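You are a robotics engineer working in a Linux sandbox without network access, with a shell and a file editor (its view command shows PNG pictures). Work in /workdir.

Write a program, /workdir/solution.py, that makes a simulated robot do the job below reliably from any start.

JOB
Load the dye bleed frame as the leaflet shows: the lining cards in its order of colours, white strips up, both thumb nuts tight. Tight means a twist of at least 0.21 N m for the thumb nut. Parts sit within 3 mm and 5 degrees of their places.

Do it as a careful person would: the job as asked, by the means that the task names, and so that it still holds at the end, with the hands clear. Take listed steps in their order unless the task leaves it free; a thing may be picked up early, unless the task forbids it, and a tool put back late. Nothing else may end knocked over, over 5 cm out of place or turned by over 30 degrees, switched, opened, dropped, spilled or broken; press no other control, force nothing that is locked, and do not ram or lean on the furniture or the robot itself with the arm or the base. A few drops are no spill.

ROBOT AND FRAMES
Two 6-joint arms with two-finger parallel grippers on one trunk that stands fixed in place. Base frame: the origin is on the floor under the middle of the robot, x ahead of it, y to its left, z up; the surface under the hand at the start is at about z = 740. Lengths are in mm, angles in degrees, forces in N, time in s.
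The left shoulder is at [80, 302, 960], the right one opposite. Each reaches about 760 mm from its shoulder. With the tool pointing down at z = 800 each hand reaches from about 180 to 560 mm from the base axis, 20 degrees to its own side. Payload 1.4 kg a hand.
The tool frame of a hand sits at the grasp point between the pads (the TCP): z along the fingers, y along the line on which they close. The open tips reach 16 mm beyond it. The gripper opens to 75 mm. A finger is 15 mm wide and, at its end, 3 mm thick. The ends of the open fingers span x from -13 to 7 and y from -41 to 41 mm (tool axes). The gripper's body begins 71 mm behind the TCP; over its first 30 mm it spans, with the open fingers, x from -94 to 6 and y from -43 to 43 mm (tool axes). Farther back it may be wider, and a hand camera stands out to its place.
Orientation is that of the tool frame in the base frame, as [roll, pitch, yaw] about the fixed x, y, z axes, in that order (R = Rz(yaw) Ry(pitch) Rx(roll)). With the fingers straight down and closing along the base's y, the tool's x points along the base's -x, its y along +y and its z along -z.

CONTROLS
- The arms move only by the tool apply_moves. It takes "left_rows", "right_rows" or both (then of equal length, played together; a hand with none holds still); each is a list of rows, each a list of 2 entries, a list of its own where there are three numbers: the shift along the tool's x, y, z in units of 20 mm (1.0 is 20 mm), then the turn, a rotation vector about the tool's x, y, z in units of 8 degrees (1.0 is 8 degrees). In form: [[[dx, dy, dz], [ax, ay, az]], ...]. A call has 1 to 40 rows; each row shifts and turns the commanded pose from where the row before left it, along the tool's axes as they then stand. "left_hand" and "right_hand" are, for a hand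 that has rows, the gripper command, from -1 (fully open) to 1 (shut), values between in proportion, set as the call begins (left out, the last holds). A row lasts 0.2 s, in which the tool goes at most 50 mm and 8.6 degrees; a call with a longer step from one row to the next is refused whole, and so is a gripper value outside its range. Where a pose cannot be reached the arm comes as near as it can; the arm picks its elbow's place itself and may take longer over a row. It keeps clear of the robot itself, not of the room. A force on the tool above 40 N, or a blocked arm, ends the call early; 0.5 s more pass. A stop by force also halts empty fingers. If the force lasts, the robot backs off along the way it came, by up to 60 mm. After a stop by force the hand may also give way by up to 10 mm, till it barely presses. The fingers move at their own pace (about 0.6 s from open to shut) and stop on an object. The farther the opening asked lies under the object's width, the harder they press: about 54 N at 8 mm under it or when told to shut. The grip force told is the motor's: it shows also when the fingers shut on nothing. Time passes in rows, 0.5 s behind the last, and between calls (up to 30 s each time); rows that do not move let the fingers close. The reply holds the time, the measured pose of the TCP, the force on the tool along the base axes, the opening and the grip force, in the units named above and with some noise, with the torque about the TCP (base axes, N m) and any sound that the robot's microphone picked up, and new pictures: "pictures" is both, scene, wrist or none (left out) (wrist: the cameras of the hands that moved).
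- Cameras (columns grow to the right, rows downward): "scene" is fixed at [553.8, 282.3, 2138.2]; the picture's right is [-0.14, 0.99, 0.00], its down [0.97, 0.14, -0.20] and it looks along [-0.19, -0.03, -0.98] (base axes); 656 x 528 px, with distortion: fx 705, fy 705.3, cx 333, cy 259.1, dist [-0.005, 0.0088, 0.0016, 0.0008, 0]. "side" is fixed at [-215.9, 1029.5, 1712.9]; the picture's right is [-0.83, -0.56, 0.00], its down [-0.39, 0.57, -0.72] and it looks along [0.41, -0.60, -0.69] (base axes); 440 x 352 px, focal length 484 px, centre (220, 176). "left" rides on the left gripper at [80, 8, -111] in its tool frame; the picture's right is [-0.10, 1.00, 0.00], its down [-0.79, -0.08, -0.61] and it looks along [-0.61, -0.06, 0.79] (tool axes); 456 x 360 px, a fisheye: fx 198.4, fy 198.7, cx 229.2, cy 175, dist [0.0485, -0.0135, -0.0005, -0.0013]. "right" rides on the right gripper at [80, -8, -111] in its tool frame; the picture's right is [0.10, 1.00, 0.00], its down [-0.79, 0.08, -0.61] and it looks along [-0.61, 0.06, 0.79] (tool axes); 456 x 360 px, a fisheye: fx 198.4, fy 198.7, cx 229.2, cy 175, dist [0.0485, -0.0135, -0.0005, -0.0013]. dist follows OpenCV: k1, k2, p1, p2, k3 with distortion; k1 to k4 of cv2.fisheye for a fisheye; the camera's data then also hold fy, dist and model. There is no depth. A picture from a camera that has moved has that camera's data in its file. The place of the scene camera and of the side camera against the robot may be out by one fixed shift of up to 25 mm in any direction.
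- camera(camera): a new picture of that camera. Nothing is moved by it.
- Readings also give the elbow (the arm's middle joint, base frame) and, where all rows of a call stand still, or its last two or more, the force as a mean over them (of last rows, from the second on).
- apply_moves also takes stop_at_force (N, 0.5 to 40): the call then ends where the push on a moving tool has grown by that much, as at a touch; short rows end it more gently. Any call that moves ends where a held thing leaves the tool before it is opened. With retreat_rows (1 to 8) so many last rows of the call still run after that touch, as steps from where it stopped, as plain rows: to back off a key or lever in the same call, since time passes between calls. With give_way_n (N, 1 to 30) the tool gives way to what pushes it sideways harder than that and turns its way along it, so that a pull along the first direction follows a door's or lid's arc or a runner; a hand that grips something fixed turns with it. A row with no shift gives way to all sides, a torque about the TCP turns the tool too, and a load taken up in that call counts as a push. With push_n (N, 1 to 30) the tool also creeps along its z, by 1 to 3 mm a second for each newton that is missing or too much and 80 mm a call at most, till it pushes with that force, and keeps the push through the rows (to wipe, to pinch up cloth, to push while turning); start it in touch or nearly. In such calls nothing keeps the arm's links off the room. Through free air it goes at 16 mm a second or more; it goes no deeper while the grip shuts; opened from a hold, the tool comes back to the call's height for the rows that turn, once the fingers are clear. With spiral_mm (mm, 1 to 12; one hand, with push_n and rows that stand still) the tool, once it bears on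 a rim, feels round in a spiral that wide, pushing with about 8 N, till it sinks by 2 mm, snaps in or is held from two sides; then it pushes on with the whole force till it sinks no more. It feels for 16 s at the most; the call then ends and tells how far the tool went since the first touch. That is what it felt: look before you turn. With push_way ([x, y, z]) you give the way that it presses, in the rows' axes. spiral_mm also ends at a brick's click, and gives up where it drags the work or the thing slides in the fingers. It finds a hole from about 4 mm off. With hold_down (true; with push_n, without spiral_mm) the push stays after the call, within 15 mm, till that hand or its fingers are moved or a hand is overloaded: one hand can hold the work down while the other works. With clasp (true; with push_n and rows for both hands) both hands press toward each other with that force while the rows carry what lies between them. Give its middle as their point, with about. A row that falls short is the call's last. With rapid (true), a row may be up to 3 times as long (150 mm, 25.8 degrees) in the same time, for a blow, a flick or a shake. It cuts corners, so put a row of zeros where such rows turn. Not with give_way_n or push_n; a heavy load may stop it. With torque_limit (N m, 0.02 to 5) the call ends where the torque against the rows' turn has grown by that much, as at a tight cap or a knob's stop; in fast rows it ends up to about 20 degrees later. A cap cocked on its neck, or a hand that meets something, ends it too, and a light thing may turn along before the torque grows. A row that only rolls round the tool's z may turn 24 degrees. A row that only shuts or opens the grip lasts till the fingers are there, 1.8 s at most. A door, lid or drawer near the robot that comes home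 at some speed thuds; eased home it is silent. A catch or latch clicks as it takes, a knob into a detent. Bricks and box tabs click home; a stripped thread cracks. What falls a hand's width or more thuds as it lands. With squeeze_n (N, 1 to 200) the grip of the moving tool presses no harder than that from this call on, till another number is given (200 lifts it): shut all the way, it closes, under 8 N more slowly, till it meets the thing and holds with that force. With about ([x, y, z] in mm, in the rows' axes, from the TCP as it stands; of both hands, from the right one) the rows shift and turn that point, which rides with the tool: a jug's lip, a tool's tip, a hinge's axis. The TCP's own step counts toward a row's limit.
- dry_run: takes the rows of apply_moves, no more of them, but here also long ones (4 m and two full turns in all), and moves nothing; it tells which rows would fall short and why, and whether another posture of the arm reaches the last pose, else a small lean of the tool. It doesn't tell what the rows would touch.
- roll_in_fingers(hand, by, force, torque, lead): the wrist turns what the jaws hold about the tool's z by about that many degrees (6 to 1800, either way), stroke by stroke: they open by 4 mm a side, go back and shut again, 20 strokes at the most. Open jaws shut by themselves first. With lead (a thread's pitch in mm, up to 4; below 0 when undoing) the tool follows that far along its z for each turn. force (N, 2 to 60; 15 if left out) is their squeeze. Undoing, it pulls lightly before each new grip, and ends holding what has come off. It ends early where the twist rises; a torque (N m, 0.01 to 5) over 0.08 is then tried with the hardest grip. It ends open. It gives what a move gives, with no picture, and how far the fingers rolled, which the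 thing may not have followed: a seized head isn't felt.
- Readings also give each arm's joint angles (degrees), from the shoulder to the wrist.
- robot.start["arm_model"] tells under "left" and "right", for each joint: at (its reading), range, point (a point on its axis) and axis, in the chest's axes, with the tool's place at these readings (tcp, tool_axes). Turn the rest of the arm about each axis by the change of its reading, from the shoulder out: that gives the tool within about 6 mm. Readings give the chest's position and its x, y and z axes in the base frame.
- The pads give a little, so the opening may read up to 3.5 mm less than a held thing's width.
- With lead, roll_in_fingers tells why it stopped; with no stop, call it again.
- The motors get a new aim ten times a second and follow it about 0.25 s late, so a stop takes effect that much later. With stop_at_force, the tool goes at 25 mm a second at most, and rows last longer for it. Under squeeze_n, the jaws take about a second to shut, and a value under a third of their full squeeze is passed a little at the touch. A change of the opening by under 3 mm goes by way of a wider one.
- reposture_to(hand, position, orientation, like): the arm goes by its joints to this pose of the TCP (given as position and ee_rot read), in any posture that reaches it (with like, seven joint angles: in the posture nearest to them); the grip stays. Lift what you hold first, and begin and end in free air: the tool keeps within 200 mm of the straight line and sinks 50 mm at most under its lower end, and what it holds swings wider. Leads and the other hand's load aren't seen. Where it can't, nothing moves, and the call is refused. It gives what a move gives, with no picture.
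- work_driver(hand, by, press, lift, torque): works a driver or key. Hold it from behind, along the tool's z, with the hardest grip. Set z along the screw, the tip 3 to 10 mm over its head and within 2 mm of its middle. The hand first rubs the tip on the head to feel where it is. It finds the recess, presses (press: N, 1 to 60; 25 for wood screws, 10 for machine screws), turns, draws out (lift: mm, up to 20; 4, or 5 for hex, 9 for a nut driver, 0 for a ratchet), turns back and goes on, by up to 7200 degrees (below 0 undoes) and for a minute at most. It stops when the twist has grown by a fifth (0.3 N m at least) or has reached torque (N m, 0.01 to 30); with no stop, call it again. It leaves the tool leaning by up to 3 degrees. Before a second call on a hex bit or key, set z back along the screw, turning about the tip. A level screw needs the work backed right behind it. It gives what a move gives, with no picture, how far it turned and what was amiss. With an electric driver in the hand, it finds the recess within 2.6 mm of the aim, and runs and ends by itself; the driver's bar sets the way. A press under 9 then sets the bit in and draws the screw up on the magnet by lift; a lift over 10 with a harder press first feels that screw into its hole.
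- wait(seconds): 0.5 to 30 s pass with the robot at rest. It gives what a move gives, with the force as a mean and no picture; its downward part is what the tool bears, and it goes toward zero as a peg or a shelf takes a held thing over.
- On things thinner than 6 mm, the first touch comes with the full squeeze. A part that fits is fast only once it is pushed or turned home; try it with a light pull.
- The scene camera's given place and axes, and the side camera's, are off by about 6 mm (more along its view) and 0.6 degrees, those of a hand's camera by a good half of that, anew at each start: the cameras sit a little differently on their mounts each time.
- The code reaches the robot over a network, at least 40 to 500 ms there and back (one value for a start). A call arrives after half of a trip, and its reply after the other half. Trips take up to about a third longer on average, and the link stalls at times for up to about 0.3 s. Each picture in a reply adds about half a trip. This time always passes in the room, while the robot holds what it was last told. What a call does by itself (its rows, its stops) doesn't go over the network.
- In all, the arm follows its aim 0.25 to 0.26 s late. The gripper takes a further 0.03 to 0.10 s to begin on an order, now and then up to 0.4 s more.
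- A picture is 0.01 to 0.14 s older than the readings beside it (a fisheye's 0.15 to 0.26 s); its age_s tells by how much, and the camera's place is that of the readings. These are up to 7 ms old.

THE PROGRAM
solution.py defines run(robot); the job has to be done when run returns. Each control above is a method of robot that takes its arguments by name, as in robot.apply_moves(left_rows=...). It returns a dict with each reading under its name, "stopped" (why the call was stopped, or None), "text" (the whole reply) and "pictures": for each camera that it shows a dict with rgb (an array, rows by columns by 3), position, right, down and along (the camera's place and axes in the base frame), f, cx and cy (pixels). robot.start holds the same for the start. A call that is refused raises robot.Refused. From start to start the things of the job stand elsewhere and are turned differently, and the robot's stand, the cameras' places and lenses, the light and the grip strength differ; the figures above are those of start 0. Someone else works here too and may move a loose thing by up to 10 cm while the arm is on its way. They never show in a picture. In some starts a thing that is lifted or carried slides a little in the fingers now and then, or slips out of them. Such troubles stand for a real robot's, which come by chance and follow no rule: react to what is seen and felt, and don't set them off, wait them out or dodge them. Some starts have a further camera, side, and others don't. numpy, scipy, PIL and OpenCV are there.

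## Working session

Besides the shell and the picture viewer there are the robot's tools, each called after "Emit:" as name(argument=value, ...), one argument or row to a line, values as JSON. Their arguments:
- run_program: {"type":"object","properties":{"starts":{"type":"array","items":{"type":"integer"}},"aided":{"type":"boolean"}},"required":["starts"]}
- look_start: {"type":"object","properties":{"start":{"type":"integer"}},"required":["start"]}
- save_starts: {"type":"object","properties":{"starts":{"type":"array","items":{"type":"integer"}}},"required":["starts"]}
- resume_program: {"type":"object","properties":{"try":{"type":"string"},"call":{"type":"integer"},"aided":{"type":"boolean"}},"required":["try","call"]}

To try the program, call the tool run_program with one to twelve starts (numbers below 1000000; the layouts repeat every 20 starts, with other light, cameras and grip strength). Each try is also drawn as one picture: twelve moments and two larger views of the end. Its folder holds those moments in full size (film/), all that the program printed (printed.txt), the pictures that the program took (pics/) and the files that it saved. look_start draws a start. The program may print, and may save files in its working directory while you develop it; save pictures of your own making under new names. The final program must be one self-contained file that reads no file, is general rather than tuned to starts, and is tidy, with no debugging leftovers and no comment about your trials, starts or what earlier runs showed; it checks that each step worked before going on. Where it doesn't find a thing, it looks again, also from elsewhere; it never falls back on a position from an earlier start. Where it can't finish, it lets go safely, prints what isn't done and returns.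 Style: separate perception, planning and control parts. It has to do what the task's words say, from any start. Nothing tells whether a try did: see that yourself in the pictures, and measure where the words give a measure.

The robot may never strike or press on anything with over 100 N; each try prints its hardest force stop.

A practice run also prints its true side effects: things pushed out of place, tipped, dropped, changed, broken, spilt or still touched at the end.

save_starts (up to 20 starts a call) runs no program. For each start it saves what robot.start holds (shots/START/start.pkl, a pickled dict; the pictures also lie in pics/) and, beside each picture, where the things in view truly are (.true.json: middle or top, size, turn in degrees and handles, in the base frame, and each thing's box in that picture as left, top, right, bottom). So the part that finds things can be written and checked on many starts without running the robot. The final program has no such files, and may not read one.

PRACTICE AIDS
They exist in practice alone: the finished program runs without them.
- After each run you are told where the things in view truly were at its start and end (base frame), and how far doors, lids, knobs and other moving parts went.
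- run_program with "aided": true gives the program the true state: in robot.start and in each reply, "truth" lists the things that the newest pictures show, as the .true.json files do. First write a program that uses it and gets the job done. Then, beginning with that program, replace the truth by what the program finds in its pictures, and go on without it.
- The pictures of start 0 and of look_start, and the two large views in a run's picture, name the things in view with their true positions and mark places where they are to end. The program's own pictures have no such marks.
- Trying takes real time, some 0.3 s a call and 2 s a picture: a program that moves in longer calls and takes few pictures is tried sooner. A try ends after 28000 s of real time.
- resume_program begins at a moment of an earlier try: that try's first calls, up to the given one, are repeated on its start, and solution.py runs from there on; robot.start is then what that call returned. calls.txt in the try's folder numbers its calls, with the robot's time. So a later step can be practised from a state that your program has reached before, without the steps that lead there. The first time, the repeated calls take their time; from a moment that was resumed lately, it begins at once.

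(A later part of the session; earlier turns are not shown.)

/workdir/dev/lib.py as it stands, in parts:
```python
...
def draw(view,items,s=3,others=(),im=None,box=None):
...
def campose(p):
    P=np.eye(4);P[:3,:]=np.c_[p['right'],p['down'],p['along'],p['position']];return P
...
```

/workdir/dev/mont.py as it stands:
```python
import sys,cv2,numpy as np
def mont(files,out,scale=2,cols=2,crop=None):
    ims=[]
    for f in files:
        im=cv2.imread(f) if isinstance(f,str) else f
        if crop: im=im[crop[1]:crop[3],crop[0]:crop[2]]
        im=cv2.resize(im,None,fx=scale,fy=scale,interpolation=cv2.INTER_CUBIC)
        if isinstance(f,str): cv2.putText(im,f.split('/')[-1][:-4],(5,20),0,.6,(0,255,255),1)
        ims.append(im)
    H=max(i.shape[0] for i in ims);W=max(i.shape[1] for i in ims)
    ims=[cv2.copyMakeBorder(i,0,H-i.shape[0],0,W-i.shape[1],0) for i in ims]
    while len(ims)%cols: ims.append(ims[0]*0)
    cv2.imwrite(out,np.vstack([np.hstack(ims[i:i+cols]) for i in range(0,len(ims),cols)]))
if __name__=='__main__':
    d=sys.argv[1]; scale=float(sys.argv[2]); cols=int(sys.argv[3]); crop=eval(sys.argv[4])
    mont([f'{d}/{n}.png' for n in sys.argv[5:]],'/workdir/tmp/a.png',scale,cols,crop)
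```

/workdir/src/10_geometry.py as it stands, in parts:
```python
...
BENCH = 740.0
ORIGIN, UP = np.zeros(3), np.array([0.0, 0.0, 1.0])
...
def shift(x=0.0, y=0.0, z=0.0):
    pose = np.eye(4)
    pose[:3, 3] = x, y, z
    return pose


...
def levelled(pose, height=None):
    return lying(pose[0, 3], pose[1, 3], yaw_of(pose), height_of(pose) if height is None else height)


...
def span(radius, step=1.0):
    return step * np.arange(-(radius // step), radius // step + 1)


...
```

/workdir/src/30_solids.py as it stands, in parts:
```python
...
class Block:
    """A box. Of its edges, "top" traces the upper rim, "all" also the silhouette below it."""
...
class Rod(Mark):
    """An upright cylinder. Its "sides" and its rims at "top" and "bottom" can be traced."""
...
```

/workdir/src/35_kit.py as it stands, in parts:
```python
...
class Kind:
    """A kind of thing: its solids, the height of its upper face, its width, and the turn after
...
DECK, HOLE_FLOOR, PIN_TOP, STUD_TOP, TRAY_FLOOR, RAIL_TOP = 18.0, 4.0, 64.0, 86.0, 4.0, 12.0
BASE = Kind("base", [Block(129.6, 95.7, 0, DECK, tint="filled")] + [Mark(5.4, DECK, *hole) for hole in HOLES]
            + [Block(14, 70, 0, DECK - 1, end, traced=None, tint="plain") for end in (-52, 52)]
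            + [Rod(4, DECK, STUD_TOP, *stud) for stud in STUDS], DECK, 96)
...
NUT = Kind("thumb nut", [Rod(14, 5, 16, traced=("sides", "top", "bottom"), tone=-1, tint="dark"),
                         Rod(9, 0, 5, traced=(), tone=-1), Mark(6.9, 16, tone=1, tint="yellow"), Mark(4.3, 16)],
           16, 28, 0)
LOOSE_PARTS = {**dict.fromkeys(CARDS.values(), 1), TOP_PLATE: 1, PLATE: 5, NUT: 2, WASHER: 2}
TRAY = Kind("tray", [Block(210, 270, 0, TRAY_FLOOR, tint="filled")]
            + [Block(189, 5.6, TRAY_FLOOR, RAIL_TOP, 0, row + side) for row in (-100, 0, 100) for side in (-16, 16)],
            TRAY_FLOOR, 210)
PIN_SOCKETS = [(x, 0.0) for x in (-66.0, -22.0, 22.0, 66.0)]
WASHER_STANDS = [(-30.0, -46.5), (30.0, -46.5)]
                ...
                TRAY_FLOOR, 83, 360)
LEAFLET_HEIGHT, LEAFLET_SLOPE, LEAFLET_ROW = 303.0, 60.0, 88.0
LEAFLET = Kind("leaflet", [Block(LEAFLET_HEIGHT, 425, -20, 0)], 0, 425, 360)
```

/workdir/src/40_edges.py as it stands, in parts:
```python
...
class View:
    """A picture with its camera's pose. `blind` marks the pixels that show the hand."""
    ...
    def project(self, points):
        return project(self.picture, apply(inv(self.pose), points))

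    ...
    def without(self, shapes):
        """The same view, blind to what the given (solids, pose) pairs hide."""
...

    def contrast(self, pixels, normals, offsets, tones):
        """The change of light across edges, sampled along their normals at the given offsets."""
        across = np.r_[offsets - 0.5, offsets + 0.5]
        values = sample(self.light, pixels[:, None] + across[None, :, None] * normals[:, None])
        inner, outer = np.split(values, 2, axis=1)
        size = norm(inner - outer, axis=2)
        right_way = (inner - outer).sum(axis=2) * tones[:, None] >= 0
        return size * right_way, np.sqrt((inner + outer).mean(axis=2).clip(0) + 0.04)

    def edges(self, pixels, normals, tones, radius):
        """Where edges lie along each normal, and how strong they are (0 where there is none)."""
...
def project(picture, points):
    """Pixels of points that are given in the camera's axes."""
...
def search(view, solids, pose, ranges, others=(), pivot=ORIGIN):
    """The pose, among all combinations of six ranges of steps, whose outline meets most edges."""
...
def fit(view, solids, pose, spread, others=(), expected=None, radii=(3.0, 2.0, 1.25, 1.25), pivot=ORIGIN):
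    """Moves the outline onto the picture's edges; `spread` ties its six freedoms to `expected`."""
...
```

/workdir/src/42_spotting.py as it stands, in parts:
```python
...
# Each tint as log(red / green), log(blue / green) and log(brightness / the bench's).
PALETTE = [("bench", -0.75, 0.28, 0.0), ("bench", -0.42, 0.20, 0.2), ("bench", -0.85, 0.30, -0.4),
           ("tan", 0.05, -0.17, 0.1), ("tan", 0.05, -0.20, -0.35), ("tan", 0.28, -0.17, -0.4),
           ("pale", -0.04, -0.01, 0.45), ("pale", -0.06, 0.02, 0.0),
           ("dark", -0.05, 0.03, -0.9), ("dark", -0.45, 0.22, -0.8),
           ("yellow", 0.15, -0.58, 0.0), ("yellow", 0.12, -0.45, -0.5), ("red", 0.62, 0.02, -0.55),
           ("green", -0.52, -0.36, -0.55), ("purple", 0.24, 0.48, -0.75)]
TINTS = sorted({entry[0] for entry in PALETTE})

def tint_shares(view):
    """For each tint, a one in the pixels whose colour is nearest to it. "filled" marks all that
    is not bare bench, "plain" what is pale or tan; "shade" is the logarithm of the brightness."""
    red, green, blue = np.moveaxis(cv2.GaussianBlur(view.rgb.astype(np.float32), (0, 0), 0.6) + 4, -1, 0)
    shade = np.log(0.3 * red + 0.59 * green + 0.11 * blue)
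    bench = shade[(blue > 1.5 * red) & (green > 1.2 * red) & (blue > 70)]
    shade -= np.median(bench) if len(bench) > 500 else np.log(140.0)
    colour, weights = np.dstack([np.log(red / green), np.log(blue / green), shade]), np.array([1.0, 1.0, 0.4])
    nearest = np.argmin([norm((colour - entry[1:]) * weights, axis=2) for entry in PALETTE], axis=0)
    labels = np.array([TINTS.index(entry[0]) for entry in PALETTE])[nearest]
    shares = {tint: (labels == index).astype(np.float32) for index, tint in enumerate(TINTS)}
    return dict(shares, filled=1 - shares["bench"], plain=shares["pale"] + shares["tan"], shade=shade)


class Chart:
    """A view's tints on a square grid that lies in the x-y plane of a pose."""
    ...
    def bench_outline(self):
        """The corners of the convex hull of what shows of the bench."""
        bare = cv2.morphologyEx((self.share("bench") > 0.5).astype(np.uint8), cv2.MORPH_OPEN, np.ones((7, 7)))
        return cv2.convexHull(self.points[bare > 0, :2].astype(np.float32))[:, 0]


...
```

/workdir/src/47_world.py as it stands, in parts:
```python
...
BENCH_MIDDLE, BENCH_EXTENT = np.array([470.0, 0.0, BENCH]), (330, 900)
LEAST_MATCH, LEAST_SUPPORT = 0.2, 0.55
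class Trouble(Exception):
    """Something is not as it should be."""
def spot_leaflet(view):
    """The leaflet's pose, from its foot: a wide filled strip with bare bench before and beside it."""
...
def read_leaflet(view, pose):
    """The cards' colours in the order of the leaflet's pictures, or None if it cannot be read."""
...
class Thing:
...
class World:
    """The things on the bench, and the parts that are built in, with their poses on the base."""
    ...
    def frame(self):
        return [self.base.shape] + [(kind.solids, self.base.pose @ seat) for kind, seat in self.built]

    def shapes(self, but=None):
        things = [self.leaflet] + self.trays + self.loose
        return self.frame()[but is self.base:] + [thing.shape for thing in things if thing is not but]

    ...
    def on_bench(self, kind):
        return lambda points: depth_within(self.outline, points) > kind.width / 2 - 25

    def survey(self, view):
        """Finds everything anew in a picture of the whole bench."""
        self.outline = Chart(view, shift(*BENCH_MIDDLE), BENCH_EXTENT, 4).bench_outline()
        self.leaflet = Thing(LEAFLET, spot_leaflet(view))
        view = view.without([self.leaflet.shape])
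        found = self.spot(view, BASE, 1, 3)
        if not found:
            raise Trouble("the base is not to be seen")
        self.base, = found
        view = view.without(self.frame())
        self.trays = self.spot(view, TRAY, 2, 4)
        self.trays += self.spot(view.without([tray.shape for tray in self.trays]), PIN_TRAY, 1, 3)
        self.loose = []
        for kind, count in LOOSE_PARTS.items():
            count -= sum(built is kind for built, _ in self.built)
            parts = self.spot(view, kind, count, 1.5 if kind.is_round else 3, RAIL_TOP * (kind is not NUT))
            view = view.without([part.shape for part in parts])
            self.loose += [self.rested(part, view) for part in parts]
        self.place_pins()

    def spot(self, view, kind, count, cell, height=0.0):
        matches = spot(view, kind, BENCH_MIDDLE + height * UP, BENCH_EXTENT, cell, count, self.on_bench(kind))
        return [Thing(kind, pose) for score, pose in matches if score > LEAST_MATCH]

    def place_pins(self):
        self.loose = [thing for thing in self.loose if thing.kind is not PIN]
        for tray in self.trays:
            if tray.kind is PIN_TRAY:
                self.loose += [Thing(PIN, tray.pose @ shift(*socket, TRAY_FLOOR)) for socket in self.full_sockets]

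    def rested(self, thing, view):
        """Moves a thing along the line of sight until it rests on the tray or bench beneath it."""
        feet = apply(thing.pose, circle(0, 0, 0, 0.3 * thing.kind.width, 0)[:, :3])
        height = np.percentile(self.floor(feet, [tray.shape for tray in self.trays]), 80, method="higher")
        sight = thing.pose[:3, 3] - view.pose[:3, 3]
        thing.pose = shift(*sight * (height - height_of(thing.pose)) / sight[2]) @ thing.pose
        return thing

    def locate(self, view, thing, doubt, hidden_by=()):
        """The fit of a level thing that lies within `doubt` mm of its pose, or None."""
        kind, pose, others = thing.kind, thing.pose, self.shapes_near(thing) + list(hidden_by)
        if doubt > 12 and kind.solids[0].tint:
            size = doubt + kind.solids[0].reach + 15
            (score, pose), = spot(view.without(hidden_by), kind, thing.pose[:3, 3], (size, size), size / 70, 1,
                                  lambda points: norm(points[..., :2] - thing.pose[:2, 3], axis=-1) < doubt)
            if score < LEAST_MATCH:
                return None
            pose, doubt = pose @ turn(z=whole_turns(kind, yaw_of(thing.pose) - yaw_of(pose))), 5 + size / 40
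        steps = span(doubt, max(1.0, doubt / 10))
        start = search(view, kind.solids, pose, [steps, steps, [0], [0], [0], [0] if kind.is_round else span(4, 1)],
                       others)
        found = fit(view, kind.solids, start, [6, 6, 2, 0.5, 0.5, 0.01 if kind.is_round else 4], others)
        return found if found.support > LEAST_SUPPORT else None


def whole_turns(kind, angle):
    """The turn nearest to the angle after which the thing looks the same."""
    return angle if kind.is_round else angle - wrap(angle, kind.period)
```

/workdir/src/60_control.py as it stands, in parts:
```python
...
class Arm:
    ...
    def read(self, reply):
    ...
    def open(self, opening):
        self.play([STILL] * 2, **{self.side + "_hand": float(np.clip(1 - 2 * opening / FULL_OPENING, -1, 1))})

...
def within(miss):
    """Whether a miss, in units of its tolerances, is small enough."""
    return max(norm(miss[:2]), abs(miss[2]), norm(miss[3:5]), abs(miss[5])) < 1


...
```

```bash
cd /workdir && cat > dev/ed.py <<'E'
def sub(f,a,b):
    f='/workdir/src/'+f if '/' not in f else f
    s=open(f).read();assert s.count(a)==1,(f,s.count(a),a);open(f,'w').write(s.replace(a,b))
def between(f,a,b,new):
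    f='/workdir/src/'+f if '/' not in f else f
    s=open(f).read();assert s.count(a)==1,(f,s.count(a),a);i=s.index(a);j=s.index(b,i+len(a)) if b else len(s);open(f,'w').write(s[:i]+new+s[j:])
E
python3 - <<'E'
exec(open('/workdir/dev/ed.py').read())
between('42_spotting.py','PALETTE = [','TINTS =','''PALETTE = [("bench", -0.75, 0.28, 0.0), ("bench", -0.42, 0.20, 0.2), ("bench", -0.85, 0.30, -0.4),
           ("tan", 0.02, -0.16, 0.25), ("tan", 0.04, -0.20, -0.1), ("tan", 0.05, -0.22, -0.4), ("tan", 0.28, -0.17, -0.4),
           ("pale", -0.03, -0.03, 0.45), ("pale", -0.06, 0.01, 0.0),
           ("dark", -0.05, 0.03, -0.8), ("dark", -0.45, 0.22, -0.8),
           ("yellow", 0.15, -0.58, 0.0), ("yellow", 0.12, -0.45, -0.5), ("yellow", 0.02, -0.33, 0.5),
           ("red", 0.62, 0.02, -0.55), ("green", -0.52, -0.36, -0.55), ("purple", 0.24, 0.48, -0.75)]
''')
between('42_spotting.py','    shade = np.log(0.3','    nearest =','''    colour = np.log(np.dstack([red / green, blue / green, 0.3 * red + 0.59 * green + 0.11 * blue]))
    bench = colour[(blue > 1.5 * red) & (green > 1.2 * red) & (blue > 70)]
    _, cast, brightness = np.median(bench, axis=0) - PALETTE[0][1:] if len(bench) > 500 else (0, 0, np.log(140))
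    colour -= np.float32([0, np.clip(cast, -0.06, 0.06), brightness])
''')
sub('42_spotting.py','(colour - entry[1:]) * weights','(colour - entry[1:]) * [1, 1, 0.4]')
sub('42_spotting.py','shade=shade)','shade=colour[..., 2])')
between('35_kit.py','PIN_SOCKETS =','LEAFLET_HEIGHT,','''PIN_SOCKETS = [(x, 21.5) for x in (-66.0, -22.0, 22.0, 66.0)]
WASHER_STANDS = [(-30.0, -25.0), (30.0, -25.0)]
PIN_TRAY = Kind("pin tray", [Block(228, 83, 0, TRAY_FLOOR, tint="filled"), Block(168, 26, TRAY_FLOOR, 18, 0, 21.5)]
                + [Rod(9, TRAY_FLOOR, RAIL_TOP, *stand, traced=(), tint="yellow") for stand in WASHER_STANDS],
                TRAY_FLOOR, 83, 360)
''')
sub('40_edges.py','''    def contrast(self''','''    def within(self, corners):
        """The same view, blind to what lies outside the convex hull of some points."""
        view, mask = copy.copy(self), np.zeros(self.blind.shape, np.uint8)
        cv2.fillConvexPoly(mask, cv2.convexHull(np.round(self.project(corners)).astype(np.int32)), 1)
        view.blind = self.blind | (cv2.dilate(mask, np.ones((7, 7), np.uint8)) == 0)
        return view

    def contrast(self''')
between('47_world.py','    def survey(self, view):','    def place_pins','''    def survey(self, view):
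        """Finds everything anew in a picture of the whole bench."""
        self.outline = Chart(view, shift(*BENCH_MIDDLE), BENCH_EXTENT, 4).bench_outline()
        self.leaflet = Thing(LEAFLET, spot_leaflet(view))
        view = view.within(np.c_[self.outline, np.full(len(self.outline), BENCH)]).without([self.leaflet.shape])
        self.trays = self.spot(view, TRAY, 2, 4)
        self.trays += self.spot(view.without([tray.shape for tray in self.trays]), PIN_TRAY, 1, 3)
        found = self.spot(view.without([tray.shape for tray in self.trays]), BASE, 1, 3)
        if not found:
            raise Trouble("the base is not to be seen")
        self.base, = found
        view = view.without(self.frame())
        self.loose = []
        for kind, count in LOOSE_PARTS.items():
            count -= sum(built is kind for built, _ in self.built)
            parts = self.spot(view, kind, count, 1.5 if kind.is_round else 3, RAIL_TOP * (kind is not NUT))
            view = view.without([part.shape for part in parts])
            self.loose += [self.rested(part, view) for part in parts]
        self.place_pins()

    def spot(self, view, kind, count, cell, height=0.0):
        """The likeliest things of a kind, judged by their colours and by their edges."""
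        matches = []
        for score, pose in spot(view, kind, BENCH_MIDDLE + height * UP, BENCH_EXTENT, cell, count and count + 3,
                                self.on_bench(kind)):
            found = fit_level(view, kind, pose, 4, [], 0.1)
            matches.append((score * (0.2 + found.support), levelled(found.pose, height)))
        matches.sort(key=lambda match: -match[0])
        return [Thing(kind, pose) for score, pose in matches[:count] if score > LEAST_MATCH]

''')
between('47_world.py','        steps = span(doubt, max','def whole_turns','''        found = fit_level(view, kind, pose, doubt, others)
        return found if found.support > LEAST_SUPPORT else None


def fit_level(view, kind, pose, doubt, others, height_doubt=2.0):
    """The fit of a level thing whose place is known to within `doubt` mm."""
    steps, yaws = span(doubt, max(1.0, doubt / 10)), span(0 if kind.is_round else 4)
    start = search(view, kind.solids, pose, [steps, steps, [0], [0], [0], yaws], others)
    return fit(view, kind.solids, start, [6, 6, height_doubt, 0.5, 0.5, 0.01 if kind.is_round else 4], others)


''')
E
cat > dev/q8.py <<'E'
exec(open('/workdir/dev/lib.py').read())
SC=[]
def wspot(self, view, kind, count, cell, height=0.0):
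        matches = []
        for score, pose in spot(view, kind, BENCH_MIDDLE + height * UP, BENCH_EXTENT, cell, count and count + 3,
                                self.on_bench(kind)):
            found = fit_level(view, kind, pose, 4, [], 0.1)
            matches.append((score * (0.2 + found.support), levelled(found.pose, height)))
        matches.sort(key=lambda match: -match[0]);SC.append(kind.name[:3]+' '+'/'.join('%.0f'%(100*f[0]) for f in matches[max(0,count-2):count+1]))
        return [Thing(kind, pose) for score, pose in matches[:count] if score > LEAST_MATCH]
World.spot=wspot
ims=[];Ws={}
for i in map(int,sys.argv[1:]):
    s=start(i);p=s['pictures']['scene'];v=View(p,campose(p));t0=time.time();W=World();SC.clear()
    try: W.survey(v)
    except Trouble as e: print(i,e);continue
    print(i,'%.0fs'%(time.time()-t0),' '.join(SC),''.join(c[0] for c in read_leaflet(v,W.leaflet.pose) or '-'));Ws[i]=[(t.kind.name,t.pose) for t in [W.leaflet,W.base]+W.trays+W.loose],W.outline
    im=draw(v,W.shapes(),2);c=(v.project(W.base.pose[:3,3]+[-80,-60,0])*2);ims.append(cv2.getRectSubPix(im,(1000,600),tuple(map(float,c))))
mont(ims[:4],'tmp/a.png',.8,2);pickle.dump(Ws,open('tmp/worlds.pkl','wb'))
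E
rm -f tmp/a.png; python3 dev/q8.py 16 28 33 12 $(seq 0 11) 13 14 15 $(seq 17 27) 29 30 31 32 $(seq 34 39) > tmp/o.txt; head -22 tmp/o.txt
```

```text
16 7s tra 60/51/17 pin 65/17 bas 114/27 red 92/28 gre 88/37 yel 112/34 pur 81/30 top 108/52 pla 96/88/67 thu 93/85/12 was 115/113/9 -
28 7s tra 64/59/16 pin 64/16 bas 106/11 red 91/28 gre 81/37 yel 111/42 pur 88/31 top 80/54 pla 112/108/28 thu 38/17/13 was 103/90/26 rgyp
33 7s tra 66/48/16 pin 81/20 bas 106/24 red 91/31 gre 92/32 yel 109/41 pur 93/34 top 144/78 pla 107/102/57 thu 93/69/10 was 110/11/7 rgyp
12 7s tra 61/61/17 pin 66/18 bas 109/13 red 98/31 gre 97/30 yel 108/44 pur 89/23 top 105/76 pla 130/64/44 thu 55/10/10 was 114/111/10 -
0 7s tra 68/55/14 pin 73/20 bas 115/30 red 94/29 gre 8/5 yel 104/43 pur 29/13 top 112/72 pla 104/97/59 thu 98/96/14 was 116/115/12 -
1 7s tra 56/47/17 pin 82/23 bas 116/19 red 99/32 gre 93/29 yel 109/36 pur 101/39 top 126/50 pla 79/54/35 thu 99/94/15 was 110/108/10 -
2 7s tra 55/52/21 pin 63/16 bas 77/15 red 101/30 gre 91/34 yel 106/32 pur 95/30 top 96/67 pla 127/127/18 thu 79/12/11 was 112/110/11 -
3 7s tra 72/50/18 pin 62/23 bas 118/23 red 89/27 gre 96/35 yel 97/33 pur 94/32 top 124/44 pla 115/92/85 thu 72/64/12 was 102/97/23 rgyp
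4 7s tra 75/55/17 pin 59/25 bas 97/27 red 99/30 gre 97/35 yel 102/32 pur 94/34 top 143/80 pla 124/70/65 thu 96/11/10 was 113/108/10 rgyp
5 7s tra 49/43/18 pin 32/21 bas 68/17 red 41/19 gre 29/6 yel 106/30 pur 69/17 top 76/61 pla 76/54/30 thu 56/55/15 was 111/10/9 rgyp
6 7s tra 68/56/18 pin 90/21 bas 114/7 red 96/31 gre 85/30 yel 108/45 pur 78/28 top 129/40 pla 140/139/15 thu 76/69/16 was 105/78/10 rgyp
7 7s tra 55/44/17 pin 85/25 bas 115/15 red 97/30 gre 95/34 yel 102/39 pur 96/37 top 135/69 pla 73/64/52 thu 55/23/13 was 110/102/13 rgyp
8 7s tra 58/57/19 pin 55/17 bas 85/19 red 92/27 gre 80/32 yel 110/45 pur 93/24 top 108/45 pla 129/125/22 thu 74/13/13 was 103/99/12 -
9 7s tra 68/63/20 pin 87/24 bas 107/10 red 101/28 gre 99/32 yel 110/40 pur 96/24 top 100/52 pla 116/113/15 thu 68/42/14 was 115/101/11 -
10 7s tra 59/51/11 pin 66/17 bas 114/29 red 98/25 gre 75/25 yel 110/38 pur 62/16 top 139/49 pla 119/99/87 thu 58/18/12 was 116/112/13 -
11 7s tra 61/54/18 pin 62/13 bas 85/16 red 106/29 gre 87/33 yel 106/39 pur 106/27 top 107/81 pla 116/113/16 thu 61/45/12 was 115/113/9 -
13 7s tra 60/49/15 pin 77/16 bas 106/11 red 94/28 gre 83/33 yel 110/40 pur 92/32 top 143/58 pla 67/41/39 thu 93/89/13 was 112/108/10 rgyp
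14 7s tra 55/52/17 pin 69/15 bas 102/11 red 102/26 gre 94/25 yel 109/40 pur 91/25 top 95/64 pla 94/67/22 thu 82/54/12 was 113/113/14 -
15 7s tra 55/50/18 pin 100/25 bas 111/26 red 29/7 gre 91/36 yel 49/21 pur 31/11 top 133/43 pla 120/86/68 thu 92/65/18 was 106/89/14 rgyp
17 7s tra 56/50/19 pin 50/14 bas 91/19 red 94/26 gre 78/30 yel 109/43 pur 89/30 top 103/54 pla 123/70/60 thu 19/11/10 was 109/105/37 -
18 7s tra 71/66/18 pin 82/16 bas 85/9 red 99/28 gre 84/24 yel 107/38 pur 96/31 top 110/85 pla 116/107/33 thu 56/49/15 was 110/101/9 -
19 8s tra 66/33/25 pin 78/21 bas 71/23 red 80/34 gre 37/24 yel 68/29 pur 64/10 top 142/43 pla 122/114/53 thu 11/11/9 was 96/95/10 rgyp
```

```bash
cd /workdir && grep -n "reposture" -r dev/*.py | head; sed -n 45,65p dev/x5.py; tail -30 runs/013_start20/out.txt | cut -c1-250; ls runs/015_start20; tail -42 runs/015_start20/out.txt | cut -c1-200
```

```text
dev/x3.py:29:    # aim re-sync by reposture_to
dev/x3.py:32:        t=a.reply['t'];r=robot.reposture_to(hand='left',position=P[:3,3].tolist(),orientation=Rotation.from_matrix(P[:3,:3]).as_euler('xyz',degrees=True).tolist())
def run(robot):
    N=int(os.getcwd().split('start')[-1])//20;a=Arm(robot,'left');a.forget_aim()
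    if N==0:
        keep(a.look(),[],'a');a.dip(ZERO,height_of(a.pose)-5);keep(a.look(),[],'b');a.open(69);say(a.opening,a.reply['t'],heard(a));keep(a.look(),[],'c');say(a.opening)
        for k in range(3): a.glide(up(a.pose,13),8);keep(a.look(),[],'d');say(a.opening,heard(a))
    else:
        cal,B,H,_,a.lead_up,a.lead_down=pickle.load(open('/workdir/runs/013_start20/state.pkl','rb'));a.calibration.__dict__.update(cal)
        axis=B@shift(-43,0,0);tip=H[:3,3];z=apply(inv(axis)@a.pose,tip)[2];y0=yaw_of(inv(axis)@a.pose@H);say(z,y0,a.opening,list(a.reply.keys()))
        def at(z,ang): return axis@shift(z=z)@turn(z=y0+ang)@inv(H)
        done=False
        for k in range(4):
            a.shut(200)
            for ang in np.arange(6,121,6.):
                a.follow([a.calibration.joints(at(z-1,-ang+d)) for d in(3,0)],True)
                say(k,ang,'%.2f'%a.miss(at(z,-ang),tip)[5],a.moment[2],a.opening,apply(inv(axis)@a.pose,tip),heard(a))
                if a.moment[2]>.75: done=True;break
            a.open(40);v=a.look();f=locate(v,BASE.solids,B);say('base',as_step(inv(B)@f.pose),heard(a))
            if done:break
            a.follow([a.calibration.joints(at(z,-ang)) for ang in np.arange(113,-1,-7.)]+[a.calibration.joints(at(z,0))]);a.settle(at(z,0),tip,LOOSE,tries=4)
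        a.glide(up(a.pose,40),8)
    print('\n'*1500)
stroke 13 [ 0.15 -0.8  74.51] twist [ 0.14 -0.   -0.24] [ 2.7 -0.4  0. ] [ 0.13 -0.08  0.08]  26.1
  nut [-0.82  0.03 74.52 -0.48  0.45  0.  ] 0.8660714285714286
stroke 14 [-0.37 -1.77 73.98] twist [ 0.24 -0.06 -0.42] [-3.1 -0.9  1.2] [0.03 0.04 0.06]  26.1
stroke 14 [-0.53 -0.95 74.05] twist [ 0.14 -0.06 -0.36] [2.5 0.  0.5] [0.01 0.03 0.07]  26.1
stroke 14 [-0.23 -0.22 73.49] twist [ 0.33 -0.11 -0.6 ] [ 0.7 -0.6  2.3] [ 0.13 -0.15  0.06] , 1.0]] 26.1
  nut [-0.46 -0.   74.05 -0.85  0.02 -0.  ] 0.8482142857142857
stroke 15 [-0.22 -1.63 73.22] twist [-0.04 -0.18 -0.16] [-4.3 -0.7  1.7] [ 0.05 -0.01  0.05]  26.1
stroke 15 [-0.48 -0.34 73.78] twist [-0.08 -0.09 -0.49] [ 3.2 -0.7  0.8] [ 0.17 -0.03  0.08]  26.1
stroke 15 [ 0.14 -0.57 73.31] twist [ 0.09  0.09 -0.56] [2.9 0.3 1.5] [0.08 0.31 0.06]  26.1
  nut [-0.47 -0.13 73.73 -1.21 -0.33  0.  ] 0.8214285714285714
stroke 16 [-0.58 -0.67 72.29] twist [ 0.18 -0.21 -0.13] [-4.5 -0.7  0.1] [ 0.23 -0.19  0.04]  26.1
stroke 16 [-0.71 -0.49 72.45] twist [ 0.17  0.02 -0.16] [2.4 0.1 2.2] [0.09 0.1  0.07]  26.1
stroke 16 [-0.18 -0.59 72.4 ] twist [ 0.23  0.06 -0.54] [ 2.8 -0.2  0.2] [0.14 0.23 0.07]  26.1
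  nut [-0.9  -0.05 73.23 -0.57  0.62  0.  ] 0.8214285714285714
stroke 17 [ 0.57 -1.   72.6 ] twist [ 0.15 -0.11 -0.13] [-2.4 -0.1  0.3] [0.   0.   0.05]  26.1
stroke 17 [ 0.71 -1.06 72.86] twist [ 0.11  0.17 -0.57] [2.  0.4 3.3] [0.03 0.13 0.05]  26.1
stroke 17 [ 0.87 -1.3  72.58] twist [ 0.4   0.21 -1.74] [ 2.2 -0.4  2.8] [0.02 0.24 0.31]  26.1
  nut [-1.05 -0.35 73.04 -0.66  0.4   0.  ] 0.8482142857142857
stroke 18 [ 2.25  0.23 72.08] twist [ 0.18  0.45 -3.3 ] [-0.4 -1.1  0.4] [0.11 0.11 0.49]  26.1
stroke 18 [ 1.84  0.26 72.09] twist [ 0.33  0.39 -5.75] [2.8 0.2 0.2] [-0.11 -0.01  0.92]  26.1
stroke 18 [ 7.58 -5.33 72.13] twist [ 1.37  1.32 -2.02] [ 1.  -2.2 -0.4] [ 0.   -0.06  0.42]  24.2
  nut [-0.98  1.92 73.32 -1.34  0.28 -0.  ] 0.8392857142857143
stroke 19 [ 5.42  4.49 73.86] twist [-0.18  1.29 -3.9 ] [-3.  -0.3  1.8] [ 0.02 -0.09  0.55]  26.1
stroke 19 [22.42 -0.4  76.51] twist [ 0.95  4.85 -0.41] [0.2 0.5 0.4] [-0.01 -0.02 -0.05] d in row 8 (left hand): the held thing left the tool; the commanded pose is now the measured one 0.0
stroke 19 [16.83 -4.23 75.67] twist [1.13 3.21 0.61] [ 3.  -2.7  1.1] [-0.01 -0.05  0.03]  0.0
  nut [-1.43  1.55 73.68 -1.73 -0.24  0.  ] 0.822429906542056
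stroke 20 [-7.6  -3.54 72.26] twist [ 0.6  -1.53 -3.85] [0.1 0.2 0.5] [-0.06  0.04  0.57]  26.1
stroke 20 [-27.03   7.27  76.23] twist [-2.8  -4.98 -1.82] [-0.2 -0.1  0.8] [ 0.02  0.03 -0.01] d in row 8 (left hand): the held thing left the tool; the commanded pose is now the measured one 0.0
stroke 20 [-26.63   7.42  76.22] twist [ -4.37  -3.88 -41.57] [-0.4  0.9 -0.2] [ 0.   -0.01 -0.01] d in row 1 (left hand): the held thing left the tool; the commanded pose is now the measured one 0.0
[0.28 0.67 0.38 0.19 0.31 0.37] [-0.16 -0.86 -0.59 -0.38 -0.23 -0.2 ]
calls.txt
film
film.png
out.txt
pics
printed.txt
solution.py
73.34697389011549 82.4342783020418 40.2 ['stopped', 'text', 't', 'left_position', 'left_ee_rot', 'left_contact_force', 'left_mean force', 'left_moment', 'left_grip_width', 'left_grip_force', 'left_joi
0 6.0 -1.00 0.03 26.1 [ 0.47 -0.74 73.29] 0.0, 1.0]]
0 12.0 -1.19 0.07 26.1 [ 0.53 -0.84 73.13] 0.0, 1.0]]
0 18.0 -1.28 0.06 26.1 [ 0.41 -0.5  73.18] 0]]
0 24.0 -1.28 0.06 26.1 [-0.02  0.31 73.04] 0.0, 1.0]]
0 30.0 -1.26 0.07 26.1 [ 0.53 -0.54 73.2 ] 0.0, 1.0]]
0 36.0 -0.97 0.03 26.1 [ 0.59 -0.68 72.97] 0]]
0 42.0 -1.34 0.03 26.1 [ 0.53 -0.42 73.22] 0]]
0 48.0 -1.22 0.05 26.1 [ 0.55 -0.73 73.18] 0.0, 1.0]]
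0 54.0 -1.02 0.05 26.1 [ 0.33 -0.97 72.95] 0.0, 1.0]]
0 60.0 -1.52 0.04 26.1 [ 0.4  -1.05 73.02] 0]]
0 66.0 -1.01 0.06 26.1 [ 0.44 -1.17 72.89] 0]]
0 72.0 -1.40 0.05 26.1 [ 0.41 -1.1  72.85] 0]]
0 78.0 -1.38 0.02 26.1 [ 0.52 -1.22 72.71] 0]]
0 84.0 -1.16 0.05 26.1 [ 0.45 -1.28 72.77] 0]]
0 90.0 -1.11 0.09 26.1 [ 0.82 -0.57 73.16] 0.0, 1.0]]
0 96.0 -1.18 0.08 26.1 [ 0.9  -0.84 72.7 ] 0]]
0 102.0 -1.26 0.06 26.1 [ 0.86 -0.73 72.74] 0]]
0 108.0 -1.87 0.1 26.1 [ 0.69 -0.87 72.79] 0]]
0 114.0 -1.99 0.21 26.1 [ 0.09 -1.15 72.54] 0]]
0 120.0 -2.36 0.27 26.1 [ 0.26 -1.31 72.55] 0]]
base [ 0.09 -1.08  0.24  0.08 -0.11 -0.28] 0]]
1 6.0 -2.75 0.31 26.1 [ 0.02 -1.41 73.65] 0]]
1 12.0 -2.96 0.28 26.1 [ 0.04 -1.3  73.7 ] 0]]
1 18.0 -6.55 0.98 26.1 [ 0.19 -1.46 73.89] 0]]
base [ 0.06 -1.51  0.25  0.17 -0.07 -0.84] 0]]
```

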